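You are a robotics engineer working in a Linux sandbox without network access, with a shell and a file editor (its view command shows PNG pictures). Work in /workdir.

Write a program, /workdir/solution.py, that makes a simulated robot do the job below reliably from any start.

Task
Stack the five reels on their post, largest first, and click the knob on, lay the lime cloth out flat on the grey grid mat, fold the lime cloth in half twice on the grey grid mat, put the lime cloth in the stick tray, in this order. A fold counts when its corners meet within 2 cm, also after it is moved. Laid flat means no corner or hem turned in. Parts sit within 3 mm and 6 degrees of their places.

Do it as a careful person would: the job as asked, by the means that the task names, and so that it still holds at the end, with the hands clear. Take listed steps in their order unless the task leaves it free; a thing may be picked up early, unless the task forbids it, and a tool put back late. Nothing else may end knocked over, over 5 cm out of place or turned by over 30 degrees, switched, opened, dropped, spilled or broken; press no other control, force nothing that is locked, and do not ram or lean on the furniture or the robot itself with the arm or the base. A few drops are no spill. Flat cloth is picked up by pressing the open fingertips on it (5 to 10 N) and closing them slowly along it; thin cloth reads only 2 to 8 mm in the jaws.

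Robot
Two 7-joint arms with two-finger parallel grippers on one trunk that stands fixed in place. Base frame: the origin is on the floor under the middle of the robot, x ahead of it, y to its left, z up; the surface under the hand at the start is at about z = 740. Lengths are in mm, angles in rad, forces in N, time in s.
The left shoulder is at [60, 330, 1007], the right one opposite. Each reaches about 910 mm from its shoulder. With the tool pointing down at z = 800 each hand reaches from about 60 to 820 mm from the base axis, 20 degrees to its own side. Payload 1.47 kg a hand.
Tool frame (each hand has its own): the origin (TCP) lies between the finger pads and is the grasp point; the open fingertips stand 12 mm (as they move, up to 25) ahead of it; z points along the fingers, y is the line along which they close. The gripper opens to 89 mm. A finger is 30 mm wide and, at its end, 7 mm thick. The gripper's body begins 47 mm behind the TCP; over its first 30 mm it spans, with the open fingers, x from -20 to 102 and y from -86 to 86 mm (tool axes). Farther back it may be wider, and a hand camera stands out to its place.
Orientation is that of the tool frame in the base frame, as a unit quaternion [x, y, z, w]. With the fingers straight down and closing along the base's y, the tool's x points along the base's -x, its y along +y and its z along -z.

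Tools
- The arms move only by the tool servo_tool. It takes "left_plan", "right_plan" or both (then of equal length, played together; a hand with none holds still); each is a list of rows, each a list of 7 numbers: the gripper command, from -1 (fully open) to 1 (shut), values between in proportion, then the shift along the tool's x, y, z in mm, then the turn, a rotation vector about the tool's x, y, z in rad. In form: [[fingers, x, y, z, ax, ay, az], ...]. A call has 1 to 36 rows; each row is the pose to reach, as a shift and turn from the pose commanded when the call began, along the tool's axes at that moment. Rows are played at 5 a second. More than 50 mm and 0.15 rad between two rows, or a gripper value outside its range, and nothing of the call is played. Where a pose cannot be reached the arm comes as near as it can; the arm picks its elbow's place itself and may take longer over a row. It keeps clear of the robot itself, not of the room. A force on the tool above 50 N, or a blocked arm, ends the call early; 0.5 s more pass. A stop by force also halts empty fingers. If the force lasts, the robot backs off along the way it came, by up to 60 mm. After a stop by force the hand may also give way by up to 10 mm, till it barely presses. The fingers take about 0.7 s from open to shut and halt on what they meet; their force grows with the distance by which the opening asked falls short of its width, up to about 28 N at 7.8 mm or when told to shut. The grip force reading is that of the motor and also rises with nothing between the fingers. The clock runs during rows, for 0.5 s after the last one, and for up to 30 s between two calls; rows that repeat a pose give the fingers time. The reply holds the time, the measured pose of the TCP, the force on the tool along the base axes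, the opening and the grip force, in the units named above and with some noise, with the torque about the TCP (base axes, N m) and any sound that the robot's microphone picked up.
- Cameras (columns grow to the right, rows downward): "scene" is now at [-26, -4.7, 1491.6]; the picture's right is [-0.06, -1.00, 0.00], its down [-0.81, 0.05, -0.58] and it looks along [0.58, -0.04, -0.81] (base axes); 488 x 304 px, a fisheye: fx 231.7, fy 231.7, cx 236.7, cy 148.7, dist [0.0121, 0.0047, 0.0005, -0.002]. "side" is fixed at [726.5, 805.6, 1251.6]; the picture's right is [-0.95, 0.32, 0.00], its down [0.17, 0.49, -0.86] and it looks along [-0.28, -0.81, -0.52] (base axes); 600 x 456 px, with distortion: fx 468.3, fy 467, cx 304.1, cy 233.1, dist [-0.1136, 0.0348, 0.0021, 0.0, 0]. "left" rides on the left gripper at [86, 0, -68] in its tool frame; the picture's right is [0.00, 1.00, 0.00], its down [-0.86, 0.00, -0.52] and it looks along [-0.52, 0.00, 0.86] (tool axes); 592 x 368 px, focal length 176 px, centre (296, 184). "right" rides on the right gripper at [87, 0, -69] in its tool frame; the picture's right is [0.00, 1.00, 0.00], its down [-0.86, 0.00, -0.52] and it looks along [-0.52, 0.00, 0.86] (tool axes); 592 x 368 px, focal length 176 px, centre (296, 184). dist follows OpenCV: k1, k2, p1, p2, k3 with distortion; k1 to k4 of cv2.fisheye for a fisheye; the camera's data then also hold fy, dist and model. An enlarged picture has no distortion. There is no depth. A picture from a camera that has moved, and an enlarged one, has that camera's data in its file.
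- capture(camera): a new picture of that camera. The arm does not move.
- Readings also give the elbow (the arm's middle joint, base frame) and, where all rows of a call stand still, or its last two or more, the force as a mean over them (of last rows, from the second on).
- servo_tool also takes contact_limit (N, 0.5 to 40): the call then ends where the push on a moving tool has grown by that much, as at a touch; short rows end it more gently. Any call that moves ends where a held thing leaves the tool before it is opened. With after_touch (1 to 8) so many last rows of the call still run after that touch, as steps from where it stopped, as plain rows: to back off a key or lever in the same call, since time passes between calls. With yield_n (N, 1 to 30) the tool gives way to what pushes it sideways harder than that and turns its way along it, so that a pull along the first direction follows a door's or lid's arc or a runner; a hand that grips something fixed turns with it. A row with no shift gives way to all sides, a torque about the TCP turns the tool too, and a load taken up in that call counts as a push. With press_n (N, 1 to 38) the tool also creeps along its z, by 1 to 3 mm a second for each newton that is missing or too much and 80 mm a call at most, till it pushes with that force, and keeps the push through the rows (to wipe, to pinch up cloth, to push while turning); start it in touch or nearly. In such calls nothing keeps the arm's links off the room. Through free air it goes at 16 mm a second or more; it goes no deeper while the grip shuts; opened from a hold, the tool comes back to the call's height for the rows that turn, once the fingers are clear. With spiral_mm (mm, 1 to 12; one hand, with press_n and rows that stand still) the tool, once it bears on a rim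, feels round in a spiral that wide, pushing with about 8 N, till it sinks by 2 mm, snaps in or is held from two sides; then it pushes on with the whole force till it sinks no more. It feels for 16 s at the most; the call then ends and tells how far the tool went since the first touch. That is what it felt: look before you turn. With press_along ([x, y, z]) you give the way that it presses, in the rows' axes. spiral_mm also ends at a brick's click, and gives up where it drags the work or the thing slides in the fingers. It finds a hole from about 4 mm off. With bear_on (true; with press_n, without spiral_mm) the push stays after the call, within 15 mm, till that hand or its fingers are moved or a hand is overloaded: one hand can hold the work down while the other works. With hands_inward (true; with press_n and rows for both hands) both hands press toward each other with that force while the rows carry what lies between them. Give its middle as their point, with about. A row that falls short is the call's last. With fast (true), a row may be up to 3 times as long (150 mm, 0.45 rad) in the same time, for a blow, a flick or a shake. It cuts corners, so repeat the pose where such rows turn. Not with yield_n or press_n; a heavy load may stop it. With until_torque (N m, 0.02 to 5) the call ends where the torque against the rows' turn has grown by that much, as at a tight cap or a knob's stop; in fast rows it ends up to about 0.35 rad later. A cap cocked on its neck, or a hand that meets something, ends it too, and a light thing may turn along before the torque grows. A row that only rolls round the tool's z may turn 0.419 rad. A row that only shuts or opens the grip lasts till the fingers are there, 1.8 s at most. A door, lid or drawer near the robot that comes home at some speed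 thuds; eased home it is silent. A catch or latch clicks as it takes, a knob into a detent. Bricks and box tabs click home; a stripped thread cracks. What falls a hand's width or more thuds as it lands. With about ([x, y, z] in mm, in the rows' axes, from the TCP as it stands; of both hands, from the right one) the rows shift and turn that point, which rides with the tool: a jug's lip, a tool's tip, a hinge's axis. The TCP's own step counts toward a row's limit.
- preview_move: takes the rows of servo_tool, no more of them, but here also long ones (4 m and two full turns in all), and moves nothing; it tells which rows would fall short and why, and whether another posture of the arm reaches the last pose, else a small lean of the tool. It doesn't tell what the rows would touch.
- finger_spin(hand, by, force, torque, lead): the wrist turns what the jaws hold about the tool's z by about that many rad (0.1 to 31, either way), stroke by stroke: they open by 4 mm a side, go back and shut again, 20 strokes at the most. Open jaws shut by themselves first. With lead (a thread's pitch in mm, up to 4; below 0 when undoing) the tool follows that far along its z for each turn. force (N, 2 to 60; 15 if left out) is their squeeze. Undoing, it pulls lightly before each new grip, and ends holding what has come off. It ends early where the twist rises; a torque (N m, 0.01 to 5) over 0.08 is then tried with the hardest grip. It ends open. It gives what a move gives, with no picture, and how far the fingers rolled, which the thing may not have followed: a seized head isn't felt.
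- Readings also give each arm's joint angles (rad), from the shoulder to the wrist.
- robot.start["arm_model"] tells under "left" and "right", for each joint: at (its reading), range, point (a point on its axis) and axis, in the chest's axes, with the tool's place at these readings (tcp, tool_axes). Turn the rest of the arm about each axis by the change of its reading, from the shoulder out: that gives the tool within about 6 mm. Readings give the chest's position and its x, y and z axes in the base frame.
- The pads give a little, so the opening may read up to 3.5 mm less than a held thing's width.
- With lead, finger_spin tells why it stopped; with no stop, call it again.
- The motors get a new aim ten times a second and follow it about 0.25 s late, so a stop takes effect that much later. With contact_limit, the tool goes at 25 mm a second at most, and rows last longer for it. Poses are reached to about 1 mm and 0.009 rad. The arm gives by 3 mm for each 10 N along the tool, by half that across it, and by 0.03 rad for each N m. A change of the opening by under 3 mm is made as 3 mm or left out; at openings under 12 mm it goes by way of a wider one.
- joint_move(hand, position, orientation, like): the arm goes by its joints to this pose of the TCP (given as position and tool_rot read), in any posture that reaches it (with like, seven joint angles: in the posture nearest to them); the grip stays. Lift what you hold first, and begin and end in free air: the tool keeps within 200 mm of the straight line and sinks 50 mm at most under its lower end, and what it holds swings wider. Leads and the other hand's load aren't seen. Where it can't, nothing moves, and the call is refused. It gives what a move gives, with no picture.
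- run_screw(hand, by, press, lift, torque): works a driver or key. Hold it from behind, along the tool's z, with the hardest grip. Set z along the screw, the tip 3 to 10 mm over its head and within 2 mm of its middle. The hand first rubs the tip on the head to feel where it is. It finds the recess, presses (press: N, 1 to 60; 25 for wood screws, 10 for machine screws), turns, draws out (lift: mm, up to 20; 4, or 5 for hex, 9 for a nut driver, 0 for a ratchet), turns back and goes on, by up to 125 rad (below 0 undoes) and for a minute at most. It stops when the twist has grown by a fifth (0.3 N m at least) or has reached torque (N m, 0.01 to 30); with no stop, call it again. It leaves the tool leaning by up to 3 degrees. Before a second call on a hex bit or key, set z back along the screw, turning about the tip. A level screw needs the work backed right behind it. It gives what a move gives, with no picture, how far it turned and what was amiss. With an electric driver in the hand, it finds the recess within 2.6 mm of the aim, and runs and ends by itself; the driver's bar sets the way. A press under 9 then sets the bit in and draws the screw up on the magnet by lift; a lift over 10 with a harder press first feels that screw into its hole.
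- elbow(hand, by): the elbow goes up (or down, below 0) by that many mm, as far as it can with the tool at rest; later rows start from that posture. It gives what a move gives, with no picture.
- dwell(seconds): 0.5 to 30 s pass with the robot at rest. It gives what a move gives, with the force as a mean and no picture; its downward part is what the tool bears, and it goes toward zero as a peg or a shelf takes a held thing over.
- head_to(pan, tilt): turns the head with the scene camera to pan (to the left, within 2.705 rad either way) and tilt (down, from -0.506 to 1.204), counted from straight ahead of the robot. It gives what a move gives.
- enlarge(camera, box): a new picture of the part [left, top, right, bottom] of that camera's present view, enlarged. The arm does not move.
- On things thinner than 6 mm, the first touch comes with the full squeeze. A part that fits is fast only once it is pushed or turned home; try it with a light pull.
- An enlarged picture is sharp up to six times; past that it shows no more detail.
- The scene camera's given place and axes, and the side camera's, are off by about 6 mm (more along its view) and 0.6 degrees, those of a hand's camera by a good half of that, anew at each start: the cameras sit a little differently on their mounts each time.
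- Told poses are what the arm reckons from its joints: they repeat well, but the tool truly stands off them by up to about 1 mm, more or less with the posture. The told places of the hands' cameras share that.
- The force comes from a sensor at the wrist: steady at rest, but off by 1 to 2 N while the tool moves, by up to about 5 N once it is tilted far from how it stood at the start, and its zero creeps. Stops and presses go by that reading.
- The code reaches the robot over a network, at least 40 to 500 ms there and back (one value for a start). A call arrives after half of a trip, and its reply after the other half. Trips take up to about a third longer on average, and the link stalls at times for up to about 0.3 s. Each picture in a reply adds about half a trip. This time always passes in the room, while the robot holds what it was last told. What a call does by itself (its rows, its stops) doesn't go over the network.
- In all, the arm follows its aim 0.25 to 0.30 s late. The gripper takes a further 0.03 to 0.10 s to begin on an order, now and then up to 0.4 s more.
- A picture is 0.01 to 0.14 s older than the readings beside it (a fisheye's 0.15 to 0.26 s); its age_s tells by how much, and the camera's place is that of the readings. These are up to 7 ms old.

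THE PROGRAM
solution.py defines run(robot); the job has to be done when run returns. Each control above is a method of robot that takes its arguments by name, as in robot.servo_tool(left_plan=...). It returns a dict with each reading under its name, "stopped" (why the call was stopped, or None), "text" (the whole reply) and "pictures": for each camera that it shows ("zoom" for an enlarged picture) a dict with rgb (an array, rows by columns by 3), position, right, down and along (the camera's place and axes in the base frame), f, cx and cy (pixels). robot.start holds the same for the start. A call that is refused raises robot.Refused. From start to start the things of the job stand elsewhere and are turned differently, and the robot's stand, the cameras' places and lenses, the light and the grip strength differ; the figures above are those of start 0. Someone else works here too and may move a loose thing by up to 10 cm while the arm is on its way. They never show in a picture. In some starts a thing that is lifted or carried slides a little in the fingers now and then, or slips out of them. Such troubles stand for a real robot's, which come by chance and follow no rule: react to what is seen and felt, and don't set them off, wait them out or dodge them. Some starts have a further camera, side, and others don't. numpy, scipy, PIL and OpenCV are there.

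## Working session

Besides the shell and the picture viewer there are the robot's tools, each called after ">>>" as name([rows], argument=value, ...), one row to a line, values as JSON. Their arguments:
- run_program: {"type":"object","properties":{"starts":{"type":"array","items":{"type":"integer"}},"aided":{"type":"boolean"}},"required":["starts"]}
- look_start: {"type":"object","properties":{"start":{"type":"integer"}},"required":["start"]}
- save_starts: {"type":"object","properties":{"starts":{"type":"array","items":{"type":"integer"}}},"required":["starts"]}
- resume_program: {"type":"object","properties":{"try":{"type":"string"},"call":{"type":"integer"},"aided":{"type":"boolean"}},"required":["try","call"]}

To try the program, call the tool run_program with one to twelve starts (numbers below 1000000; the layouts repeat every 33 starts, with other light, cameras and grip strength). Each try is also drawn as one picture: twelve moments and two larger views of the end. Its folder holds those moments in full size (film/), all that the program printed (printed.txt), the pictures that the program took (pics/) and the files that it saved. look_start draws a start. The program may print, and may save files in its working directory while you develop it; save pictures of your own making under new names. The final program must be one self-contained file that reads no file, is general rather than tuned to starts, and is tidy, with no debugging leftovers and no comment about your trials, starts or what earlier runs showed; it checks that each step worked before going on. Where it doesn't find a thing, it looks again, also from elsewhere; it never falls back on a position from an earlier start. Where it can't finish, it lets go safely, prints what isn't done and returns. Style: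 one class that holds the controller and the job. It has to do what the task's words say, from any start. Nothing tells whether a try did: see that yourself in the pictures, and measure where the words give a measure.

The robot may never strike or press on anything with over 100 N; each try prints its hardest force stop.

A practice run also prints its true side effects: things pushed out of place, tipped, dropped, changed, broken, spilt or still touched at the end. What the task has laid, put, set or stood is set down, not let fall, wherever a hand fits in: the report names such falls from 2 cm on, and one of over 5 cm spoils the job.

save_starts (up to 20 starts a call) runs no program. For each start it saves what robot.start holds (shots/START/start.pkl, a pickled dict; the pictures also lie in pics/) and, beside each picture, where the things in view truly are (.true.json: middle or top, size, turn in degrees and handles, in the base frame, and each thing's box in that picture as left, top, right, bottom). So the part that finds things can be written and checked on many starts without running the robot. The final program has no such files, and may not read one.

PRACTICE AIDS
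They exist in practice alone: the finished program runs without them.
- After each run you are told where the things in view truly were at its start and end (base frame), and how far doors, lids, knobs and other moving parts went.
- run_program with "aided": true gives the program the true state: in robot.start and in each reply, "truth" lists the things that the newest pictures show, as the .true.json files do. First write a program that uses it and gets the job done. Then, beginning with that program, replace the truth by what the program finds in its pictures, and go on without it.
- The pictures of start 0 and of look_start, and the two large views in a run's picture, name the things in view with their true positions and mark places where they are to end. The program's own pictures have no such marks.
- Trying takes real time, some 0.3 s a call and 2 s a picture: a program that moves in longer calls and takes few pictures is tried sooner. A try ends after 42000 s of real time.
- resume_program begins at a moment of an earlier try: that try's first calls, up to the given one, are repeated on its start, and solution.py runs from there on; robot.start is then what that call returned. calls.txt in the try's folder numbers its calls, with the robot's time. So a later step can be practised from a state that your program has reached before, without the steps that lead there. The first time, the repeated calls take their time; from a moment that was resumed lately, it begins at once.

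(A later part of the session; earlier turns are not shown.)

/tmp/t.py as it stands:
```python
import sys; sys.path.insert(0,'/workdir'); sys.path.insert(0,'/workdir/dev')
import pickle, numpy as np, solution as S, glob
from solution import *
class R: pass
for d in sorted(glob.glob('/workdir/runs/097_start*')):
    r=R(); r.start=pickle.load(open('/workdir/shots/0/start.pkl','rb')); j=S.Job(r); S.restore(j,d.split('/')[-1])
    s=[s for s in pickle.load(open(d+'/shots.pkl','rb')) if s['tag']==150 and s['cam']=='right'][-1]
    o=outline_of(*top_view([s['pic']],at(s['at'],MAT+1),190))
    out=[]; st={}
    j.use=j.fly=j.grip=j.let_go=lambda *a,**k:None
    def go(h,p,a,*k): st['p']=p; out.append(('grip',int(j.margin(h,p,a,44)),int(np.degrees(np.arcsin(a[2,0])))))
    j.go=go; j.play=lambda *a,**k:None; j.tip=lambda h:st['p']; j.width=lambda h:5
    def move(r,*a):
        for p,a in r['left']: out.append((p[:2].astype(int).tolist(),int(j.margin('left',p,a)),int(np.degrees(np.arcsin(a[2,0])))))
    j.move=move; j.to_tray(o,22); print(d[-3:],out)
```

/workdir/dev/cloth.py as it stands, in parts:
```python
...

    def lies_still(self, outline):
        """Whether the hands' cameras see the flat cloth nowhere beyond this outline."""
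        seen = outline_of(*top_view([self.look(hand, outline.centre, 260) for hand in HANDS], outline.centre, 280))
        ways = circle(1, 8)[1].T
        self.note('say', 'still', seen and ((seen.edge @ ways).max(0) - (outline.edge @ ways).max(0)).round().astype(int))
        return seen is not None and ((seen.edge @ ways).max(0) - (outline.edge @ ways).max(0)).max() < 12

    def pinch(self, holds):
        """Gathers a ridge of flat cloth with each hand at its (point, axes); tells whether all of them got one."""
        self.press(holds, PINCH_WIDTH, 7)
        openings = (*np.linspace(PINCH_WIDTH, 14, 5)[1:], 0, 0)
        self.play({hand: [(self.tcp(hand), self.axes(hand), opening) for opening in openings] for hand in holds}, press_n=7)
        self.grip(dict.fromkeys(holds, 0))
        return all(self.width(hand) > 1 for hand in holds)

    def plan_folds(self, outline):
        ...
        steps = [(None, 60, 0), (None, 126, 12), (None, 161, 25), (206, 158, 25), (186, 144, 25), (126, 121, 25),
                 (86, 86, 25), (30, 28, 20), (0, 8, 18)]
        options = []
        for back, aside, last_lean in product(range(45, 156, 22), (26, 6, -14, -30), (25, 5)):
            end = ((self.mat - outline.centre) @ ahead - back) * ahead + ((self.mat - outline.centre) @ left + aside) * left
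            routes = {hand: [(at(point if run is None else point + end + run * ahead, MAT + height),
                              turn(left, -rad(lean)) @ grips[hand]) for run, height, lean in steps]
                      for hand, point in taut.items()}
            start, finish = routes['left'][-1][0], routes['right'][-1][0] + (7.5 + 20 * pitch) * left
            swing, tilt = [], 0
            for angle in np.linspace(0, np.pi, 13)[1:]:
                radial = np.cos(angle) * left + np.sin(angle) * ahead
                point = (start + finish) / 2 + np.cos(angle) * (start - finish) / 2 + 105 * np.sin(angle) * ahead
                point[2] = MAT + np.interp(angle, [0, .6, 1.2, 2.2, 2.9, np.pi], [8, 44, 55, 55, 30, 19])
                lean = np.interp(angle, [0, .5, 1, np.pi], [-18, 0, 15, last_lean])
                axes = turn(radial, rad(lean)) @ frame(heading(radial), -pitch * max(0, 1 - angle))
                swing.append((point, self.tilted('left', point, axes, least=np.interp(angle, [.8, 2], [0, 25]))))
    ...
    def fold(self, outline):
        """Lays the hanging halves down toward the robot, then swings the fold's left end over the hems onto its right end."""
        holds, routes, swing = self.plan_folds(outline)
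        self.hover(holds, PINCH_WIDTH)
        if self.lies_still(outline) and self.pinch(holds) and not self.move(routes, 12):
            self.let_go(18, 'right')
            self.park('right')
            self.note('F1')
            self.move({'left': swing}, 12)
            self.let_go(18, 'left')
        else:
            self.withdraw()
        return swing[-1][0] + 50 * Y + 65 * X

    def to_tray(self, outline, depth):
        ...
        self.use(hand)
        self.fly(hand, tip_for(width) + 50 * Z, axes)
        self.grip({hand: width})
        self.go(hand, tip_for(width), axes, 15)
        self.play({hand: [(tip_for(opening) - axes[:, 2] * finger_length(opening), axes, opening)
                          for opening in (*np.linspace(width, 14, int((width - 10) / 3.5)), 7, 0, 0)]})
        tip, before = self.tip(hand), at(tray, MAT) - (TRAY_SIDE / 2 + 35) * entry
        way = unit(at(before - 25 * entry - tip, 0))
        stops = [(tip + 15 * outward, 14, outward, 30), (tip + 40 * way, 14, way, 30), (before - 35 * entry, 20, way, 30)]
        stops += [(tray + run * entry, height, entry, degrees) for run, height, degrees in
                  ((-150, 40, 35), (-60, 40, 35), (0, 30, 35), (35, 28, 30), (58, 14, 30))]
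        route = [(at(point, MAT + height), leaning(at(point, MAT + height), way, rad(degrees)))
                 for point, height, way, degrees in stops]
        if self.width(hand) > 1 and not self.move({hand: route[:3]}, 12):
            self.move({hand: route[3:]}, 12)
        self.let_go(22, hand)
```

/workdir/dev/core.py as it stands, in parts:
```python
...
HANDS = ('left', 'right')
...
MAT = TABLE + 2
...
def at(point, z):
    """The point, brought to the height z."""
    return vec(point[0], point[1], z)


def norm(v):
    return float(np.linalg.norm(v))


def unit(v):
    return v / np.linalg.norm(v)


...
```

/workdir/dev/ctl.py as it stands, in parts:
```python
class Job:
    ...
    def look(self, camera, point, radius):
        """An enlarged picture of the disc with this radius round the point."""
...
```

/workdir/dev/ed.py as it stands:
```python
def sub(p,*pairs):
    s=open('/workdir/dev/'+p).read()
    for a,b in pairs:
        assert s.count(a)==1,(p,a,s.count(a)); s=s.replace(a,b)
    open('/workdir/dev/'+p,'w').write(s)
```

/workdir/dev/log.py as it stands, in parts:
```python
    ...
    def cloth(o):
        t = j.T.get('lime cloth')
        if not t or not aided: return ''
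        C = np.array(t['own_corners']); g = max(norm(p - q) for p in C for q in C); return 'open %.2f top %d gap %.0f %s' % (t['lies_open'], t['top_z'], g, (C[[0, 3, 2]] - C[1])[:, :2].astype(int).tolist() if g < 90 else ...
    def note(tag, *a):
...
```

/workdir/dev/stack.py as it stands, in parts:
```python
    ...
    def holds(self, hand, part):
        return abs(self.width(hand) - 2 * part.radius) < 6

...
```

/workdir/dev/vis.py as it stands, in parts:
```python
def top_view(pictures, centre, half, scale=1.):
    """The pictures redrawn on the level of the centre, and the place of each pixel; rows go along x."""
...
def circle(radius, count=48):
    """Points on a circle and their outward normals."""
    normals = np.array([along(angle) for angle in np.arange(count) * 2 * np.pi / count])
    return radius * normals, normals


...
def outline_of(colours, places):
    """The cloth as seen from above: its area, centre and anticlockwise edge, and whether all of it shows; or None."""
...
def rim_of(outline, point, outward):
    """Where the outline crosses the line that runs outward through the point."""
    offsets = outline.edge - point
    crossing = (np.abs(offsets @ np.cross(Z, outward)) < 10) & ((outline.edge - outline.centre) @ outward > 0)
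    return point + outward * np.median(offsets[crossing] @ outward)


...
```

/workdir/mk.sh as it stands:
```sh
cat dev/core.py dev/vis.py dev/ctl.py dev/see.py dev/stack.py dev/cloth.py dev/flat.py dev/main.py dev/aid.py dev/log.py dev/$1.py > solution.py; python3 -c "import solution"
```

```bash
cd /workdir && cp dev/cloth.py dev/old/cloth_v7.py && python3 - <<'E'
import sys; sys.path.insert(0,'dev')
from ed import sub
sub('dev/cloth.py',
('''    def lies_still(self, outline):
        """Whether the hands' cameras see the flat cloth nowhere beyond this outline."""
        seen = outline_of(*top_view([self.look(hand, outline.centre, 260) for hand in HANDS], outline.centre, 280))
        ways = circle(1, 8)[1].T
        self.note('say', 'still', seen and ((seen.edge @ ways).max(0) - (outline.edge @ ways).max(0)).round().astype(int))
        return seen is not None and ((seen.edge @ ways).max(0) - (outline.edge @ ways).max(0)).max() < 12
''','''    def second_look(self, outline, holds):
        """The holds, set right by the left hem as seen from close by; None if the cloth no longer lies within its outline."""
        pictures, ways = [self.look(hand, outline.centre, 260) for hand in HANDS], circle(1, 8)[1].T
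        left = unit(holds['left'][0] - holds['right'][0])
        rim = rim_of(outline, holds['left'][0], left)
        seen = outline_of(*top_view(pictures, outline.centre, 280))
        hem = outline_of(*top_view(pictures[:1], at(rim, MAT + 1), 45, 2))
        if not seen or ((seen.edge @ ways).max(0) - (outline.edge @ ways).max(0)).max() > 12:
            return None
        error = rim_of(hem or outline, rim, left) - rim
        self.note('say', 'hem', round(error @ left, 1))
        return {hand: (point + error if norm(error) < 4 else point, axes) for hand, (point, axes) in holds.items()}
'''),
('''        if self.lies_still(outline) and self.pinch(holds) and not self.move(routes, 12):''',
'''        holds = self.second_look(outline, holds)
        if holds and self.pinch(holds) and not self.move(routes, 12):'''),
('(7.5 + 20 * pitch)','(6 + 33 * pitch)'),
('''        stops = [(tip + 15 * outward, 14, outward, 30), (tip + 40 * way, 14, way, 30), (before - 35 * entry, 20, way, 30)]''',
'''        stops = [(tip + 15 * outward, 14, outward, 30), (tip + 40 * way, 14, unit(way + outward / 2), 30),
                 (before - 35 * entry, 20, unit(way + 1.5 * entry), 30)]'''))
E
sh mk.sh e43 && python3 /tmp/t.py | cut -c1-150
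```

```text
162 [('grip', 76, 0), ([630, -119], 62, 0), ([651, -99], 10, 5), ([722, 7], 21, 12), ([718, 42], 59, 0), ([707, 131], 83, 0), ([699, 191], 92, 0), ([6
163 [('grip', 67, 0), ([613, -172], 50, 0), ([645, -163], 20, 23), ([811, -50], -57, 30), ([807, -15], 18, 14), ([800, 73], 17, 7), ([794, 133], 17, 4
164 [('grip', 74, 0), ([566, -218], 57, 0), ([600, -211], 13, 20), ([756, -119], -37, 30), ([757, -84], 12, 9), ([758, 5], 17, 4), ([759, 65], 15, 2),
165 [('grip', 70, 0), ([679, -16], 60, 0), ([700, 2], 12, 7), ([772, 107], 14, 18), ([768, 142], 17, 0), ([761, 231], 24, 0), ([755, 291], 21, 0), ([7
166 [('grip', 68, 0), ([632, -122], 55, 0), ([651, -102], 10, 5), ([710, -10], 16, 10), ([711, 24], 42, 0), ([712, 114], 55, 0), ([713, 174], 57, 0), 
168 [('grip', 63, 0), ([678, -25], 54, 0), ([679, 0], 61, 0), ([680, 94], 82, 0), ([681, 129], 88, 0), ([682, 219], 86, 0), ([683, 279], 78, 0), ([684
169 [('grip', 69, 0), ([635, -122], 55, 0), ([660, -105], 12, 10), ([741, -8], 20, 20), ([740, 26], 19, 0), ([739, 116], 35, 0), ([737, 176], 38, 0), 
183 [('grip', 15, 2), ([640, -223], 10, 5), ([666, -207], 17, 25), ([758, -113], 2, 30), ([757, -78], 17, 9), ([756, 11], 13, 2), ([754, 71], 13, 0), 
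187 [('grip', 20, 0), ([620, -224], 15, 2), ([649, -212], 15, 25), ([775, -107], -26, 30), ([778, -72], 10, 14), ([786, 17], 20, 12), ([791, 77], 15, 
193 [('grip', 74, 0), ([566, -221], 55, 0), ([593, -206], 21, 12), ([700, -97], 19, 20), ([696, -62], 43, 0), ([689, 26], 79, 0), ([683, 86], 96, 0), Traceback (most recent call last):
  File "<stdin>", line 3, in <module>
  File "/workdir/dev/ed.py", line 2, in sub
    s=open('/workdir/dev/'+p).read()
      ~~~~^^^^^^^^^^^^^^^^^^^
FileNotFoundError: [Errno 2] No such file or directory: '/workdir/dev/dev/cloth.py'
```

```bash
cd /workdir && python3 - <<'E'
import sys; sys.path.insert(0,'dev')
from ed import sub
sub('cloth.py',
('''    def lies_still(self, outline):
        """Whether the hands' cameras see the flat cloth nowhere beyond this outline."""
        seen = outline_of(*top_view([self.look(hand, outline.centre, 260) for hand in HANDS], outline.centre, 280))
        ways = circle(1, 8)[1].T
        self.note('say', 'still', seen and ((seen.edge @ ways).max(0) - (outline.edge @ ways).max(0)).round().astype(int))
        return seen is not None and ((seen.edge @ ways).max(0) - (outline.edge @ ways).max(0)).max() < 12
''','''    def second_look(self, outline, holds):
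        """The holds, set right by the left hem as seen from close by; None if the cloth no longer lies within its outline."""
        pictures, ways = [self.look(hand, outline.centre, 260) for hand in HANDS], circle(1, 8)[1].T
        left = unit(holds['left'][0] - holds['right'][0])
        rim = rim_of(outline, holds['left'][0], left)
        seen = outline_of(*top_view(pictures, outline.centre, 280))
        hem = outline_of(*top_view(pictures[:1], at(rim, MAT + 1), 45, 2))
        if not seen or ((seen.edge @ ways).max(0) - (outline.edge @ ways).max(0)).max() > 12:
            return None
        error = rim_of(hem or outline, rim, left) - rim
        self.note('say', 'hem', round(error @ left, 1))
        return {hand: (point + error if norm(error) < 4 else point, axes) for hand, (point, axes) in holds.items()}
'''),
('''        if self.lies_still(outline) and self.pinch(holds) and not self.move(routes, 12):''',
'''        holds = self.second_look(outline, holds)
        if holds and self.pinch(holds) and not self.move(routes, 12):'''),
('(7.5 + 20 * pitch)','(6 + 33 * pitch)'),
('''        stops = [(tip + 15 * outward, 14, outward, 30), (tip + 40 * way, 14, way, 30), (before - 35 * entry, 20, way, 30)]''',
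'''        stops = [(tip + 15 * outward, 14, outward, 30), (tip + 40 * way, 14, unit(way + outward / 2), 30),
                 (before - 35 * entry, 20, unit(way + 1.5 * entry), 30)]'''))
E
sh mk.sh e43 && python3 /tmp/t.py | cut -c1-150; sed -n '/def tips_of/,$p' dev/vis.py; cat dev/stack.py
```

```text
162 [('grip', 76, 0), ([630, -119], 62, 0), ([651, -99], 21, 2), ([722, 7], 20, 2), ([718, 42], 59, 0), ([707, 131], 83, 0), ([699, 191], 92, 0), ([69
163 [('grip', 67, 0), ([613, -172], 50, 0), ([645, -163], 14, 12), ([811, -50], 11, 28), ([807, -15], 18, 14), ([800, 73], 17, 7), ([794, 133], 17, 4)
164 [('grip', 74, 0), ([566, -218], 57, 0), ([600, -211], 19, 12), ([756, -119], 16, 25), ([757, -84], 12, 9), ([758, 5], 17, 4), ([759, 65], 15, 2), 
165 [('grip', 70, 0), ([679, -16], 60, 0), ([700, 2], 10, 2), ([772, 107], 15, 7), ([768, 142], 17, 0), ([761, 231], 24, 0), ([755, 291], 21, 0), ([75
166 [('grip', 68, 0), ([632, -122], 55, 0), ([651, -102], 19, 2), ([710, -10], 16, 2), ([711, 24], 42, 0), ([712, 114], 55, 0), ([713, 174], 57, 0), (
168 [('grip', 63, 0), ([678, -25], 54, 0), ([679, 0], 61, 0), ([680, 94], 82, 0), ([681, 129], 88, 0), ([682, 219], 86, 0), ([683, 279], 78, 0), ([684
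169 [('grip', 69, 0), ([635, -122], 55, 0), ([660, -105], 14, 5), ([741, -8], 10, 7), ([740, 26], 19, 0), ([739, 116], 35, 0), ([737, 176], 38, 0), ([
183 [('grip', 15, 2), ([640, -223], 10, 5), ([666, -207], 10, 18), ([758, -113], 18, 23), ([757, -78], 17, 9), ([756, 11], 13, 2), ([754, 71], 13, 0),
187 [('grip', 20, 0), ([620, -224], 15, 2), ([649, -212], 13, 18), ([775, -107], 14, 28), ([778, -72], 10, 14), ([786, 17], 20, 12), ([791, 77], 15, 9
193 [('grip', 74, 0), ([566, -221], 55, 0), ([593, -206], 13, 5), ([700, -97], 18, 7), ([696, -62], 43, 0), ([689, 26], 79, 0), ([683, 86], 96, 0), ([
def tips_of(outline):
    """Where an outline reaches farthest in four square directions, anticlockwise, and the ways in which it points there."""
    reaches = outline.edge @ circle(1, 72)[1].T
    indices = reaches.argmax(0)[reaches.max(0).reshape(4, -1).sum(0).argmax()::18]
    behind = [outline.edge.take(index + np.arange(-30, 31), 0, mode='wrap').mean(0) for index in indices]
    return outline.edge[indices], [unit(outline.edge[index] - point) for index, point in zip(indices, behind)]

    # ---- reels and knob

    def level(self, point):
        """The height of what a part at this point stands on: the table, or the mat with the cloth."""
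        return MAT + 1 if np.abs(point - self.mat)[:2].max() < MAT_SIDE / 2 else TABLE

    def grasp_pose(self, part, azimuth, tilt):
        """Where the open fingertips go so that, shut on the part, their lower corners stand just over the table."""
        axes = frame(azimuth, tilt)
        growth = finger_length(2 * part.radius) - finger_length(2 * part.radius + SPARE)
        corners = at(part.place, self.level(part.place) + 2.5) - 7 * along(azimuth)
        return corners + 15 * axes[:, 0] - growth * axes[:, 2], axes

    def room_to_grasp(self, part, hand, azimuth, tilt):
        """The least that is left of reach and of distance to other things on the hand's way down to the part."""
        tip, axes = self.grasp_pose(part, azimuth, tilt)
        cylinders, width = self.obstacles(part), 2 * part.radius + SPARE
        return min(self.margin(hand, tip, axes, width) - 3,
                   *(self.clearance(tip + height * Z, axes, width, cylinders) for height in (0, 35, 70)))

    def plan_grasp(self, part):
        """The hand, azimuth and tilt with which the part can be picked up and put on the post or, if upset, turned over."""
        options = []
        for hand, tilt in product(HANDS, rad([30, 38, 46] if self.stacked and part.axis[2] >= 0 else [38, 46])):
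            if part.axis[2] > 0 and self.plan_threading(hand, tilt, 20) is None:
                continue
            outward = heading(part.place - SHOULDER[hand])
            for azimuth in outward + rad(np.arange(0, 360, 15)) if part.axis[2] else heading(part.axis) + vec(0, np.pi):
                margin = self.margin(hand, *self.grasp_pose(part, azimuth, tilt), 2 * part.radius)
                if margin > -60:
                    room = self.room_to_grasp(part, hand, azimuth, tilt)
                    options.append((3 * min(room, 12) - 6 * abs(wrap(azimuth - outward)) - 30 * tilt
                                    + .04 * min(margin, 120) - .1 * max(margin - 320, 0), hand, azimuth, tilt))
        for _, hand, azimuth, tilt in sorted(options, reverse=True):
            tip, axes = self.grasp_pose(part, azimuth, tilt)
            if self.posture(hand, self.within_reach(hand, tip, axes), axes) is not None:
                return hand, azimuth, tilt
        raise RuntimeError('the %s is out of reach' % part.name)

    def plan_threading(self, hand, tilt, margin=0):
        """The azimuth from which the hand can lead a part down the rod, or None."""
        post, cylinders = self.post.place, self.obstacles(self.post)
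        for azimuth in heading(post - SHOULDER[hand]) + rad([0, 20, -20, 40, -40, 60, -60, 80, -80, 100, -100]):
            axes, foot = frame(azimuth, tilt), at(post, BASE_TOP + 10)
            if self.clearance(foot, axes, 70, cylinders) > 5 and all(
                    self.margin(hand, point, axes) > margin and self.posture(hand, point, axes) is not None
                    for point in (foot, at(post, ROD_TOP + 30), at(post, TRAVEL) - 90 * along(azimuth))):
                return azimuth
        return None

    def measure(self, hand, part, foot):
        """How surely the hand's camera sees the part standing near this foot point, and its foot as seen."""
        height, radius, weights = part.edge
        sizes = (1,) if part is self.knob else 1 + np.arange(-8, 6) / 100
        score, centre = find_circle(self.look(hand, foot + height * Z, 45), foot + height * Z, radius, 9, weights, sizes)
        return score, centre - height * Z

    def seat(self):
        """Where the next part's foot comes to rest."""
        return at(self.post.place, BASE_TOP + self.stacked * REEL_HEIGHT)

    def pick(self, part):
        """Looks at the part from close by and grasps it. Returns the hand, its tilt and the part's foot in the tool frame."""
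        for _ in range(8):
            if part.place is None:
                self.search(part)
            hand, azimuth, tilt = self.plan_grasp(part)
            room, (tip, axes) = self.room_to_grasp(part, hand, azimuth, tilt), self.grasp_pose(part, azimuth, tilt)
            self.use(hand)
            self.grip({hand: 2 * part.radius + SPARE})
            self.fly(hand, tip + 55 * Z, axes)
            noticed = part.name in self.notice([self.look(hand, part.place, 130)], part.place, 150)
            moved = norm(self.grasp_pose(part, azimuth, tilt)[0] - tip)
            if moved > 30 or self.room_to_grasp(part, hand, azimuth, tilt) < min(room, 5) - 1:
                continue
            planned = part.axis
            if part is self.knob:
                middle = at(part.place, self.level(part.place) + KNOB_HEIGHT / 2)
                score, centre, part.axis = find_knob(self.look(hand, middle, 45), middle)
            else:
                score, centre = self.measure(hand, part, at(part.place, self.level(part.place)))
            self.note('part', part, score, centre, hand, azimuth, tilt, room)
            if score < (.3 if noticed else .45):
                self.mistaken.append((part.name, part.place))
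                part.place = None
                continue
            part.place = at(centre, self.level(centre))
            if part.axis[2] != planned[2] or abs(part.axis @ planned) < .97:
                continue
            tip = self.grasp_pose(part, azimuth, tilt)[0]
            self.go(hand, tip + 30 * Z, axes)
            if not self.go(hand, tip, axes, 5, contact_limit=6) or self.tip(hand)[2] < tip[2] + 4:
                self.grip({hand: 0})
                if abs(self.width(hand) - 2 * part.radius + 1) < 3:
                    self.carried = tip, axes
                    return hand, tilt, (part.place - self.tcp(hand)) @ self.axes(hand)
                self.grip({hand: 2 * part.radius + SPARE})
        raise RuntimeError('the %s could not be grasped' % part.name)

    def holds(self, hand, part):
        return abs(self.width(hand) - 2 * part.radius) < 6

    def thread(self, part, hand, tilt, foot):
        """Leads the held part down the rod to its seat; tells whether it got there."""
        seat = self.seat()[2]
        for aside in (0 * X, 0 * X, *circle(2.5, 6)[0]):
            azimuth = self.plan_threading(hand, tilt)
            if azimuth is None:
                raise RuntimeError('the post is out of reach')
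            axes = frame(azimuth, tilt)

            def tip_for(point):
                return point - axes @ (foot - Z * finger_length(0))
            post = self.post.place
            camera = axes @ (self.hand_view[hand]['position'] - foot)
            view = tip_for(at(post - camera, ROD_TOP + 20)) - 65 * along(azimuth)
            (self.go if norm(self.tip(hand) - view) < 140 and norm(self.axes(hand) - axes) < .1 else self.fly)(hand, view, axes)
            if not self.holds(hand, part):
                return False
            if 'post' not in self.notice([self.look(hand, post, 150)], post, 170):
                self.search(self.post)
                continue
            if norm(self.post.place - post) > 25:
                continue
            expected = self.tcp(hand) + self.axes(hand) @ foot
            score, centre = self.measure(hand, part, expected)
            self.note('held', part, score, centre, expected)
            if score > .5:
                foot = (centre - self.tcp(hand)) @ self.axes(hand)
            rod = at(self.post.place, ROD_TOP - 3)
            score, centre = find_rod(self.look(hand, rod, 30), rod)
            self.note('rod', score, centre, rod)
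            aim = (centre if score > .25 else rod) + aside
            self.move({hand: [(tip_for(at(aim, ROD_TOP + gap)), axes) for gap in (18, 6)]})
            if not self.go(hand, tip_for(at(aim, ROD_TOP - 10)), axes, 2, contact_limit=5):
                self.go(hand, tip_for(at(aim, seat + 8)), axes, 5, contact_limit=12)
                self.go(hand, tip_for(at(aim, seat - 9)), axes, 2, contact_limit=5)
            gap = (self.tcp(hand) + self.axes(hand) @ foot)[2] - seat
            self.note('gap', gap)
            if self.state['stopped'] and gap < 8:
                self.post.place = at(aim, TABLE)
                return self.holds(hand, part)
            self.go(hand, at(self.tip(hand), tip_for(at(aim, ROD_TOP + 20))[2]), axes, 10)
        return False

    def sits(self, hand, part):
        """Whether the hand's camera sees the reel on its seat or, for the knob, no more of the wooden rod."""
        if part is self.knob:
            tip = at(self.post.place, ROD_TOP)
            colours, _ = top_view([self.look(hand, tip, 45)], tip, 8, 2)
            return np.ptp(ndimage.gaussian_filter(coolness(colours), 2)) < .3
        score, centre = self.measure(hand, part, self.seat())
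        return score > .3 and norm((centre - self.seat())[:2]) < 8

    def turn_over(self, hand):
        """Sets the held knob down on a free spot with the side that faced away from the hand underneath."""
        cylinders, options = self.obstacles(), []
        for x, y in product(range(340, 600, 30), range(-340, 341, 40)):
            spot = vec(x, self.mat[1] + y, TABLE)
            axes = [frame(heading(spot - SHOULDER[hand]), tilt) for tilt in rad([30, -28])]
            room = min(40, np.abs(spot - self.mat).max() - MAT_SIDE / 2 - 40,
                       *(self.clearance(spot + 12 * Z, option, 45, cylinders) for option in axes))
            options.append((room - .05 * abs(self.margin(hand, spot, axes[1]) - 120), spot, axes))
        for _, spot, axes in sorted(options, key=lambda option: -option[0]):
            if all(self.posture(hand, spot + height * Z, option) is not None for height in (10, 70) for option in axes):
                self.fly(hand, spot + 30 * Z, axes[1])
                self.go(hand, spot, axes[1], 2, contact_limit=3)
                self.let_go(2 * KNOB_RADIUS + SPARE, hand)
                self.knob.place, self.knob.axis = spot, Z
                return
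        raise RuntimeError('there is no room to turn the knob over')

    def click(self):
        """Presses shut fingertips on the knob, ever harder, until it is heard to snap."""
        top = self.seat() + KNOB_HEIGHT * Z
        grips = {hand: frame(heading(top - SHOULDER[hand])) for hand in HANDS}
        hand = max(HANDS, key=lambda hand: self.margin(hand, top, grips[hand]))
        axes = self.tilted(hand, top + 15 * Z, grips[hand])
        top = top + min(12, 300 * axes[2, 0]) * axes[:, 0]
        self.use(hand)
        self.fly(hand, top + 25 * Z, axes)
        self.grip({hand: 0})
        for force in (14, 27, 40, 40):
            if not self.snapped:
                self.go(hand, top + 8 * Z, axes, 10)
                self.go(hand, top - 20 * Z, axes, 1, contact_limit=force)
                self.note('press', force, hand)
        self.go(hand, top + 25 * Z, axes)
        self.grip({hand: OPEN})
        if not self.snapped:
            raise RuntimeError('the knob does not click')

    def stack(self, part):
        """Puts the part on the post and looks whether it sits there."""
        for _ in range(12):
            hand, tilt, foot = self.pick(part)
            self.loose.remove(part)
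            self.snapped = False
            if part.axis[2] <= 0:
                self.turn_over(hand)
            elif self.thread(part, hand, tilt, foot):
                self.grip({hand: 2 * part.radius + SPARE})
                self.carried = None
                self.go(hand, self.tip(hand) - 30 * unit(at(self.axes(hand)[:, 2], 0)) + 12 * Z)
                if self.sits(hand, part):
                    self.note('seated')
                    self.stacked += part is not self.knob
                    return
                part.place = None
            elif self.holds(hand, part):
                self.withdraw()
            else:
                self.note('lost', part)
                part.place = None
            self.carried = None
            self.loose.append(part)
        raise RuntimeError('the %s does not go on the post' % part.name)
```

>>> run_program(starts=[197,230,263,196,220,253,249,226,200,170,175,178], aided=true)

```text
start 197: the program ran to its end; ended at 471 s after 266 calls; force stops 0; side effects: none; picture: runs/098_start197/film.png
truly, at the start (base frame, mm): ribbon post middle [347.0, -137.0, 794.0], turned 130.0 degrees; purple satin reel middle [556.0, -634.0, 748.0], turned 52.0 degrees; orange satin reel middle [523.0, 72.0, 748.0], turned 170.0 degrees; red satin reel middle [402.0, -248.0, 748.0], turned -164.0 degrees; teal satin reel middle [391.0, -22.0, 748.0], turned 168.0 degrees; pink satin reel middle [353.0, -329.0, 748.0], turned -104.0 degrees; post knob middle [417.0, -426.0, 750.0], turned -173.0 degrees; lime cloth middle [610.0, -283.0, 742.0], its own corners [[415.0, -177.0, 741.0], [502.0, -467.0, 741.0], [794.0, -386.0, 743.0], [708.0, -97.0, 745.0]], 100% lying open; grey grid mat top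 [635.0, -255.0, 742.0], turned 90.0 degrees; stick tray top [742.0, 65.0, 744.0], turned -90.0 degrees; stick tray middle [742.0, 65.0, 752.0], turned -90.0 degrees
truly, at the end (base frame, mm): ribbon post middle [348.0, -136.0, 794.0], turned 130.0 degrees; purple satin reel middle [348.0, -136.0, 764.0], turned 158.0 degrees; orange satin reel middle [348.0, -136.0, 780.0], turned -158.0 degrees; red satin reel middle [348.0, -136.0, 796.0], turned 167.0 degrees; teal satin reel middle [348.0, -136.0, 812.0], turned 156.0 degrees; pink satin reel middle [348.0, -136.0, 828.0], turned -98.0 degrees; post knob middle [348.0, -136.0, 847.0], turned -171.0 degrees; lime cloth middle [732.0, 59.0, 748.0], its own corners [[803.0, -16.0, 748.0], [805.0, -13.0, 745.0], [806.0, -16.0, 746.0], [793.0, -14.0, 747.0]], 27% lying open; grey grid mat top [635.0, -255.0, 742.0], turned 90.0 degrees; stick tray top [742.0, 65.0, 744.0], turned -90.0 degrees; brown shipping carton back bottom flap middle [408.0, 620.0, 752.0], turned to 0.0 degrees (shut 90.0, open 0.0); brown shipping carton right bottom flap middle [412.0, 585.0, 745.0], turned to -0.0 degrees (shut 90.0, open 0.0); brown shipping carton front bottom flap middle [408.0, 790.0, 742.0], turned to 0.0 degrees (shut 90.0, open 0.0); brown shipping carton left bottom flap middle [412.0, 825.0, 749.0], turned to 0.0 degrees (shut 90.0, open 0.0); brown shipping carton back wall middle [502.0, 620.0, 752.0], turned to 178.0 degrees (shut 90.0, open 0.0)
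truly, parts that move: brown shipping carton back bottom flap turns from 90 (shut) to 0 (open) degrees: 0 at the start, 0 to 0 on the way, 0 at the end; brown shipping carton right bottom flap turns from 90 (shut) to 0 (open) degrees: -0 at the start, -0 to -0 on the way, -0 at the end; brown shipping carton front bottom flap turns from 90 (shut) to 0 (open) degrees: 0 at the start, 0 to 0 on the way, 0 at the end; brown shipping carton left bottom flap turns from 90 (shut) to 0 (open) degrees: 0 at the start, 0 to 0 on the way, 0 at the end; brown shipping carton back wall turns from 90 (shut) to 0 (open) degrees: 178 at the start, 178 to 178 on the way, 178 at the end; brown shipping carton right wall turns from 90 (shut) to 0 (open) degrees: 2 at the start, 2 to 2 on the way, 2 at the end
p14 None 858.4 f1; p27 snap 857.3 f1; lay at call 191
cloth 299 [302 298 302 302] yaw 16 [-25 -29] open 1.00 top 745 gap 433 
cloth 298 [304 301 301 303] yaw 0 [-15  18] open 1.00 top 745 gap 432 
hem 0.5; F1 [[-27, 185], [-31, 180], [-24, -119], [-24, -121]]
pack 152 [164 144 154 155] yaw -2 [-98 -51] open 0.27 top 770 gap 10 [[0, -9], [-9, -5], [0, -4]]
stowed 150 [144 152 146 145] yaw 0 [-14  -7] open 0.27 top 765 gap 13 [[-2, -3], [-12, -1], [1, -3]]

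start 230: the program ran to its end; ended at 521 s after 266 calls; force stops 0; side effects: none; picture: runs/098_start230/film.png
truly, at the start (base frame, mm): ribbon post middle [347.0, -137.0, 794.0], turned 130.0 degrees; purple satin reel middle [555.0, -634.0, 748.0], turned 52.0 degrees; orange satin reel middle [523.0, 72.0, 748.0], turned 170.0 degrees; red satin reel middle [402.0, -248.0, 748.0], turned -164.0 degrees; teal satin reel middle [391.0, -22.0, 748.0], turned 168.0 degrees; pink satin reel middle [353.0, -329.0, 748.0], turned -104.0 degrees; post knob middle [417.0, -426.0, 750.0], turned -173.0 degrees; lime cloth middle [610.0, -284.0, 742.0], its own corners [[415.0, -178.0, 741.0], [502.0, -467.0, 741.0], [794.0, -387.0, 743.0], [708.0, -97.0, 745.0]], 100% lying open; grey grid mat top [635.0, -255.0, 742.0], turned 90.0 degrees; stick tray top [742.0, 65.0, 744.0], turned -90.0 degrees; stick tray middle [742.0, 65.0, 752.0], turned -90.0 degrees; red tape gun middle [466.0, 394.0, 769.0], turned 10.0 degrees; shipping label middle [702.0, 375.0, 815.0], turned -90.0 degrees
truly, at the end (base frame, mm): ribbon post middle [348.0, -136.0, 794.0], turned 130.0 degrees; purple satin reel middle [348.0, -135.0, 764.0], turned 156.0 degrees; orange satin reel middle [348.0, -135.0, 780.0], turned -157.0 degrees; red satin reel middle [348.0, -135.0, 796.0], turned 167.0 degrees; teal satin reel middle [348.0, -135.0, 812.0], turned 156.0 degrees; pink satin reel middle [348.0, -135.0, 828.0], turned -97.0 degrees; post knob middle [348.0, -136.0, 847.0], turned 8.0 degrees; lime cloth middle [736.0, 61.0, 748.0], its own corners [[810.0, -11.0, 748.0], [812.0, -7.0, 745.0], [813.0, -12.0, 746.0], [800.0, -10.0, 747.0]],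 28% lying open; grey grid mat top [635.0, -255.0, 742.0], turned 90.0 degrees; stick tray top [742.0, 65.0, 744.0], turned -90.0 degrees; brown shipping carton back bottom flap middle [408.0, 620.0, 752.0], turned to 0.0 degrees (shut 90.0, open 0.0); brown shipping carton right bottom flap middle [412.0, 585.0, 745.0], turned to -0.0 degrees (shut 90.0, open 0.0); brown shipping carton front bottom flap middle [408.0, 790.0, 742.0], turned to 0.0 degrees (shut 90.0, open 0.0); brown shipping carton left bottom flap middle [412.0, 825.0, 749.0], turned to 0.0 degrees (shut 90.0, open 0.0); brown shipping carton back wall middle [502.0, 620.0, 752.0], turned to 178.0 degrees (shut 90.0, open 0.0)
truly, parts that move: brown shipping carton back bottom flap turns from 90 (shut) to 0 (open) degrees: 0 at the start, 0 to 0 on the way, 0 at the end; brown shipping carton right bottom flap turns from 90 (shut) to 0 (open) degrees: -0 at the start, -0 to -0 on the way, -0 at the end; brown shipping carton front bottom flap turns from 90 (shut) to 0 (open) degrees: 0 at the start, 0 to 0 on the way, 0 at the end; brown shipping carton left bottom flap turns from 90 (shut) to 0 (open) degrees: 0 at the start, 0 to 0 on the way, 0 at the end; brown shipping carton back wall turns from 90 (shut) to 0 (open) degrees: 178 at the start, 178 to 178 on the way, 178 at the end; brown shipping carton right wall turns from 90 (shut) to 0 (open) degrees: 2 at the start, 2 to 2 on the way, 2 at the end
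p14 None 856.7 f1; p27 snap 855.8 f-0; lay at call 191
cloth 298 [302 298 301 300] yaw 16 [-25 -29] open 1.00 top 745 gap 433 
cloth 298 [304 302 300 302] yaw 1 [-17  15] open 1.00 top 745 gap 432 
hem 1.8; F1 [[-11, 187], [-13, 181], [2, -116], [3, -120]]
pack 152 [165 145 152 153] yaw -1 [-76 -54] open 0.26 top 774 gap 11 [[-1, -11], [-7, -6], [1, -5]]
stowed 151 [146 156 146 147] yaw 2 [-10  -7] open 0.28 top 765 gap 13 [[-2, -4], [-12, -3], [1, -5]]

start 263: the program ran to its end; ended at 424 s after 266 calls; force stops 0; side effects: none; picture: runs/098_start263/film.png
truly, at the start (base frame, mm): ribbon post middle [347.0, -137.0, 794.0], turned 130.0 degrees; purple satin reel middle [556.0, -634.0, 748.0], turned 52.0 degrees; orange satin reel middle [523.0, 72.0, 748.0], turned 170.0 degrees; red satin reel middle [402.0, -248.0, 748.0], turned -164.0 degrees; teal satin reel middle [391.0, -22.0, 748.0], turned 168.0 degrees; pink satin reel middle [353.0, -329.0, 748.0], turned -104.0 degrees; post knob middle [417.0, -426.0, 750.0], turned -173.0 degrees; lime cloth middle [610.0, -283.0, 742.0], its own corners [[415.0, -177.0, 741.0], [502.0, -467.0, 741.0], [794.0, -386.0, 743.0], [708.0, -97.0, 745.0]], 100% lying open; grey grid mat top [635.0, -255.0, 742.0], turned 90.0 degrees; stick tray top [742.0, 65.0, 744.0], turned -90.0 degrees
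truly, at the end (base frame, mm): ribbon post middle [348.0, -136.0, 794.0], turned 130.0 degrees; purple satin reel middle [348.0, -136.0, 764.0], turned 158.0 degrees; orange satin reel middle [348.0, -135.0, 780.0], turned -158.0 degrees; red satin reel middle [348.0, -135.0, 796.0], turned 167.0 degrees; teal satin reel middle [348.0, -135.0, 812.0], turned 151.0 degrees; pink satin reel middle [348.0, -135.0, 828.0], turned -97.0 degrees; post knob middle [348.0, -136.0, 847.0], turned -170.0 degrees; lime cloth middle [736.0, 61.0, 748.0], its own corners [[807.0, -13.0, 748.0], [810.0, -9.0, 745.0], [812.0, -12.0, 746.0], [796.0, -12.0, 747.0]], 28% lying open; grey grid mat top [635.0, -255.0, 742.0], turned 90.0 degrees; stick tray top [742.0, 65.0, 744.0], turned -90.0 degrees; brown shipping carton back bottom flap middle [408.0, 620.0, 752.0], turned to 0.0 degrees (shut 90.0, open 0.0); brown shipping carton right bottom flap middle [412.0, 585.0, 745.0], turned to -0.0 degrees (shut 90.0, open 0.0); brown shipping carton front bottom flap middle [408.0, 790.0, 742.0], turned to 0.0 degrees (shut 90.0, open 0.0); brown shipping carton left bottom flap middle [412.0, 825.0, 749.0], turned to 0.0 degrees (shut 90.0, open 0.0); brown shipping carton back wall middle [502.0, 620.0, 752.0], turned to 178.0 degrees (shut 90.0, open 0.0)
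truly, parts that move: brown shipping carton back bottom flap turns from 90 (shut) to 0 (open) degrees: 0 at the start, 0 to 0 on the way, 0 at the end; brown shipping carton right bottom flap turns from 90 (shut) to 0 (open) degrees: -0 at the start, -0 to -0 on the way, -0 at the end; brown shipping carton front bottom flap turns from 90 (shut) to 0 (open) degrees: 0 at the start, 0 to 0 on the way, 0 at the end; brown shipping carton left bottom flap turns from 90 (shut) to 0 (open) degrees: 0 at the start, 0 to 0 on the way, 0 at the end; brown shipping carton back wall turns from 90 (shut) to 0 (open) degrees: 178 at the start, 178 to 178 on the way, 178 at the end; brown shipping carton right wall turns from 90 (shut) to 0 (open) degrees: 2 at the start, 2 to 2 on the way, 2 at the end
p14 None 858.4 f2; p27 snap 857.1 f0; lay at call 191
cloth 299 [302 299 302 302] yaw 16 [-25 -29] open 1.00 top 745 gap 433 
cloth 299 [304 302 301 304] yaw 1 [-15  17] open 1.00 top 745 gap 433 
hem 1.5; F1 [[-29, 184], [-35, 180], [-24, -119], [-21, -121]]
pack 153 [165 147 154 154] yaw 0 [-102  -52] open 0.27 top 771 gap 11 [[2, -7], [-8, -5], [3, -3]]
stowed 151 [145 153 146 147] yaw 0 [-8 -5] open 0.28 top 766 gap 16 [[-3, -4], [-14, -3], [2, -3]]

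start 196: the program ran to its end; ended at 558 s after 293 calls; force stops 0; side effects: none; picture: runs/098_start196/film.png
truly, at the start (base frame, mm): ribbon post middle [545.0, 182.0, 794.0], turned 145.0 degrees; purple satin reel middle [739.0, -493.0, 748.0], turned 63.0 degrees; orange satin reel middle [403.0, 109.0, 748.0], turned -113.0 degrees; red satin reel middle [575.0, -569.0, 748.0], turned -120.0 degrees; teal satin reel middle [537.0, 75.0, 748.0], turned -162.0 degrees; pink satin reel middle [432.0, -204.0, 748.0], turned -16.0 degrees; post knob middle [442.0, -432.0, 750.0], turned 39.0 degrees; lime cloth middle [716.0, -242.0, 742.0], its own corners [[541.0, -105.0, 743.0], [579.0, -405.0, 741.0], [881.0, -373.0, 743.0], [843.0, -73.0, 745.0]], 100% lying open; grey grid mat top [685.0, -205.0, 742.0], turned 90.0 degrees; stick tray top [775.0, 133.0, 744.0], turned -86.0 degrees; red tape gun middle [516.0, 444.0, 769.0], turned 10.0 degrees; stick tray middle [775.0, 133.0, 752.0], turned -86.0 degrees
truly, at the end (base frame, mm): ribbon post middle [546.0, 181.0, 794.0], turned 145.0 degrees; purple satin reel middle [546.0, 181.0, 764.0], turned 125.0 degrees; orange satin reel middle [547.0, 181.0, 780.0], turned -118.0 degrees; red satin reel middle [547.0, 181.0, 796.0], turned -51.0 degrees; teal satin reel middle [547.0, 181.0, 812.0], turned -156.0 degrees; pink satin reel middle [547.0, 181.0, 828.0], turned 22.0 degrees; post knob middle [546.0, 181.0, 847.0], turned 153.0 degrees; lime cloth middle [772.0, 128.0, 748.0], its own corners [[860.0, 69.0, 747.0], [855.0, 69.0, 745.0], [854.0, 68.0, 745.0], [847.0, 67.0, 746.0]], 27% lying open; grey grid mat top [685.0, -205.0, 742.0], turned 90.0 degrees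; stick tray top [775.0, 133.0, 744.0], turned -86.0 degrees; brown shipping carton back bottom flap middle [458.0, 670.0, 752.0], turned to 0.0 degrees (shut 90.0, open 0.0); brown shipping carton right bottom flap middle [462.0, 635.0, 745.0], turned to -0.0 degrees (shut 90.0, open 0.0)
truly, parts that move: brown shipping carton back bottom flap turns from 90 (shut) to 0 (open) degrees: 0 at the start, 0 to 0 on the way, 0 at the end; brown shipping carton right bottom flap turns from 90 (shut) to 0 (open) degrees: -0 at the start, -0 to -0 on the way, -0 at the end; brown shipping carton right top flap turns from 90 (shut) to 0 (open) degrees: -0 at the start, -0 to -0 on the way, -0 at the end
p14 None 858.1 f2; p27 snap 857.4 f1; lay at call 202
cloth 299 [304 300 304 303] yaw 6 [ 31 -36] open 1.00 top 745 gap 433 
cloth 297 [306 301 295 303] yaw -5 [-6  3] open 1.00 top 751 gap 430 
cloth 297 [305 303 295 302] yaw -3 [-12  11] open 1.00 top 752 gap 429 
hem 1.6; F1 [[-16, 186], [-22, 182], [-29, -116], [-30, -116]]
pack 151 [165 148 152 154] yaw -4 [-102  -44] open 0.27 top 764 gap 8 [[-2, -6], [-7, -2], [0, 0]]
stowed 148 [147 147 150 149] yaw 11 [-4 -6] open 0.27 top 764 gap 13 [[5, 0], [-8, -2], [-1, -1]]

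start 220: the program ran to its end; ended at 539 s after 285 calls; force stops 0; side effects: none; picture: runs/098_start220/film.png
truly, at the start (base frame, mm): ribbon post middle [395.0, -245.0, 794.0], turned 93.0 degrees; purple satin reel middle [550.0, -499.0, 748.0], turned -56.0 degrees; orange satin reel middle [385.0, -111.0, 748.0], turned -160.0 degrees; red satin reel middle [405.0, -333.0, 748.0], turned -122.0 degrees; teal satin reel middle [381.0, 47.0, 748.0], turned -11.0 degrees; pink satin reel middle [481.0, -330.0, 748.0], turned -99.0 degrees; post knob middle [720.0, -520.0, 750.0], turned 20.0 degrees; lime cloth middle [691.0, -236.0, 742.0], its own corners [[540.0, -74.0, 743.0], [530.0, -376.0, 743.0], [833.0, -392.0, 743.0], [843.0, -90.0, 745.0]], 100% lying open; grey grid mat top [685.0, -255.0, 742.0], turned 90.0 degrees; stick tray top [773.0, 78.0, 744.0], turned -95.0 degrees; stick tray middle [773.0, 78.0, 752.0], turned -95.0 degrees; red tape gun middle [516.0, 394.0, 769.0], turned 10.0 degrees
truly, at the end (base frame, mm): ribbon post middle [396.0, -244.0, 794.0], turned 93.0 degrees; purple satin reel middle [396.0, -244.0, 764.0], turned 18.0 degrees; orange satin reel middle [395.0, -244.0, 780.0], turned -165.0 degrees; red satin reel middle [395.0, -243.0, 796.0], turned -114.0 degrees; teal satin reel middle [395.0, -243.0, 812.0], turned -7.0 degrees; pink satin reel middle [395.0, -244.0, 828.0], turned -71.0 degrees; post knob middle [396.0, -244.0, 847.0], turned 88.0 degrees; lime cloth middle [782.0, 72.0, 747.0], its own corners [[864.0, 11.0, 748.0], [864.0, 10.0, 745.0], [865.0, 7.0, 746.0], [854.0, 9.0, 747.0]], 27% lying open; grey grid mat top [685.0, -255.0, 742.0], turned 90.0 degrees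; stick tray top [773.0, 78.0, 744.0], turned -95.0 degrees; brown shipping carton back bottom flap middle [458.0, 620.0, 752.0], turned to 0.0 degrees (shut 90.0, open 0.0); brown shipping carton right bottom flap middle [462.0, 585.0, 745.0], turned to -0.0 degrees (shut 90.0, open 0.0); brown shipping carton front bottom flap middle [458.0, 790.0, 742.0], turned to 0.0 degrees (shut 90.0, open 0.0)
truly, parts that move: brown shipping carton back bottom flap turns from 90 (shut) to 0 (open) degrees: 0 at the start, 0 to 0 on the way, 0 at the end; brown shipping carton right bottom flap turns from 90 (shut) to 0 (open) degrees: -0 at the start, -0 to -0 on the way, -0 at the end; brown shipping carton front bottom flap turns from 90 (shut) to 0 (open) degrees: 0 at the start, 0 to 0 on the way, 0 at the end; brown shipping carton left bottom flap turns from 90 (shut) to 0 (open) degrees: 0 at the start, 0 to 0 on the way, 0 at the end; brown shipping carton right top flap turns from 90 (shut) to 0 (open) degrees: -0 at the start, -0 to -0 on the way, -0 at the end
red r105/30 r15 0.88 red l-69/30 r14 0.88 held 0.88 [-0.7 -0.5  0. ] rod 0.69 [-0.5 -0.2] gap -0.0
p14 None 857.7 f0; p27 snap 856.8 f-0; lay at call 210
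cloth 299 [304 302 304 301] yaw -3 [ 6 18] open 1.00 top 745 gap 432 
cloth 298 [304 301 300 302] yaw 0 [-15  20] open 1.00 top 745 gap 432 
hem -0.5; F1 [[-28, 187], [-33, 182], [-21, -116], [-20, -120]]
pack 152 [163 145 151 153] yaw -3 [-103  -52] open 0.28 top 770 gap 10 [[-1, -5], [-9, -5], [0, -4]]
stowed 150 [147 153 149 152] yaw 9 [ 6 -7] open 0.27 top 764 gap 11 [[0, 1], [-10, -1], [1, -3]]

start 253: the program ran to its end; ended at 541 s after 310 calls; force stops 0; side effects: none; picture: runs/098_start253/film.png
truly, at the start (base frame, mm): ribbon post middle [395.0, -245.0, 794.0], turned 93.0 degrees; purple satin reel middle [550.0, -498.0, 748.0], turned -56.0 degrees; orange satin reel middle [385.0, -111.0, 748.0], turned -160.0 degrees; red satin reel middle [405.0, -333.0, 748.0], turned -122.0 degrees; teal satin reel middle [381.0, 47.0, 748.0], turned -11.0 degrees; pink satin reel middle [481.0, -330.0, 748.0], turned -99.0 degrees; post knob middle [720.0, -520.0, 750.0], turned 20.0 degrees; lime cloth middle [691.0, -236.0, 742.0], its own corners [[540.0, -74.0, 743.0], [530.0, -376.0, 743.0], [833.0, -391.0, 743.0], [843.0, -89.0, 745.0]], 100% lying open; grey grid mat top [685.0, -255.0, 742.0], turned 90.0 degrees; stick tray top [773.0, 78.0, 744.0], turned -95.0 degrees
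truly, at the end (base frame, mm): ribbon post middle [396.0, -244.0, 794.0], turned 93.0 degrees; purple satin reel middle [395.0, -244.0, 764.0], turned 19.0 degrees; orange satin reel middle [396.0, -244.0, 780.0], turned -163.0 degrees; red satin reel middle [396.0, -244.0, 796.0], turned -173.0 degrees; teal satin reel middle [396.0, -244.0, 812.0], turned -8.0 degrees; pink satin reel middle [396.0, -244.0, 828.0], turned -61.0 degrees; post knob middle [396.0, -244.0, 847.0], turned 75.0 degrees; lime cloth middle [764.0, 72.0, 747.0], its own corners [[845.0, 9.0, 747.0], [827.0, -14.0, 745.0], [827.0, -16.0, 746.0], [833.0, 8.0, 746.0]], 29% lying open; grey grid mat top [685.0, -255.0, 742.0], turned 90.0 degrees; stick tray top [771.0, 81.0, 744.0], turned -95.0 degrees; brown shipping carton back bottom flap middle [458.0, 620.0, 752.0], turned to 0.0 degrees (shut 90.0, open 0.0); brown shipping carton right bottom flap middle [462.0, 585.0, 745.0], turned to -0.0 degrees (shut 90.0, open 0.0); brown shipping carton front bottom flap middle [458.0, 790.0, 742.0], turned to 0.0 degrees (shut 90.0, open 0.0)
truly, parts that move: brown shipping carton back bottom flap turns from 90 (shut) to 0 (open) degrees: 0 at the start, 0 to 0 on the way, 0 at the end; brown shipping carton right bottom flap turns from 90 (shut) to 0 (open) degrees: -0 at the start, -0 to -0 on the way, -0 at the end; brown shipping carton front bottom flap turns from 90 (shut) to 0 (open) degrees: 0 at the start, 0 to 0 on the way, 0 at the end; brown shipping carton left bottom flap turns from 90 (shut) to 0 (open) degrees: 0 at the start, 0 to 0 on the way, 0 at the end
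  stop: servo_tool stopped in row 5 (left hand): the held thing left the tool; the commanded pose i
ora l-53/30 r63 0.86 LOST orange reel
  stop: servo_tool stopped in row 3 (left hand): the held thing left the tool; the commanded pose i
pin l273/30 r18 0.73 LOST pink reel
p14 None 859.0 f1; p27 snap 858.1 f2; lay at call 235
cloth 299 [304 300 302 302] yaw -3 [ 5 19] open 1.00 top 745 gap 432 
cloth 298 [303 300 300 302] yaw 1 [-14  18] open 1.00 top 745 gap 432 
hem -0.1; F1 [[-25, 183], [-30, 178], [-25, -120], [-25, -122]]
pack 152 [162 147 154 151] yaw -2 [-101  -51] open 0.28 top 766 gap 8 [[4, 0], [-4, 1], [0, -2]]
stowed 157 [155 157 140 159] yaw -3 [-10 -12] open 0.29 top 764 gap 31 [[18, 23], [6, 22], [0, -2]]
ERR [('put_away', 1203)]
Stopped: the layers have shifted on the way into the tray. Not done: put it in the tray.

start 249: the program ran to its end; ended at 461 s after 291 calls; force stops 0; side effects: none; picture: runs/098_start249/film.png
truly, at the start (base frame, mm): ribbon post middle [445.0, -254.0, 794.0], turned -83.0 degrees; purple satin reel middle [573.0, -583.0, 748.0], turned -124.0 degrees; orange satin reel middle [359.0, -9.0, 748.0], turned 3.0 degrees; red satin reel middle [705.0, -574.0, 748.0], turned -8.0 degrees; teal satin reel middle [565.0, 113.0, 748.0], turned 121.0 degrees; pink satin reel middle [472.0, -477.0, 748.0], turned -93.0 degrees; post knob middle [585.0, -464.0, 750.0], turned -1.0 degrees; lime cloth middle [689.0, -234.0, 742.0], its own corners [[512.0, -100.0, 743.0], [555.0, -399.0, 743.0], [856.0, -363.0, 743.0], [813.0, -64.0, 745.0]], 100% lying open; grey grid mat top [685.0, -255.0, 742.0], turned 90.0 degrees; stick tray top [735.0, 70.0, 744.0], turned -90.0 degrees; stick tray middle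 [735.0, 70.0, 752.0], turned -90.0 degrees
truly, at the end (base frame, mm): ribbon post middle [445.0, -254.0, 794.0], turned -83.0 degrees; purple satin reel middle [444.0, -254.0, 764.0], turned -47.0 degrees; orange satin reel middle [444.0, -254.0, 780.0], turned -5.0 degrees; red satin reel middle [445.0, -254.0, 796.0], turned 47.0 degrees; teal satin reel middle [445.0, -254.0, 812.0], turned 91.0 degrees; pink satin reel middle [444.0, -254.0, 828.0], turned 18.0 degrees; post knob middle [445.0, -254.0, 847.0], turned 52.0 degrees; lime cloth middle [732.0, 62.0, 748.0], its own corners [[811.0, -8.0, 748.0], [809.0, -3.0, 745.0], [809.0, -4.0, 745.0], [803.0, -9.0, 746.0]], 27% lying open; grey grid mat top [685.0, -255.0, 742.0], turned 90.0 degrees; stick tray top [735.0, 70.0, 744.0], turned -90.0 degrees; brown shipping carton back bottom flap middle [458.0, 620.0, 752.0], turned to 0.0 degrees (shut 90.0, open 0.0); brown shipping carton right bottom flap middle [462.0, 585.0, 745.0], turned to -0.0 degrees (shut 90.0, open 0.0); brown shipping carton front bottom flap middle [458.0, 790.0, 742.0], turned to 0.0 degrees (shut 90.0, open 0.0)
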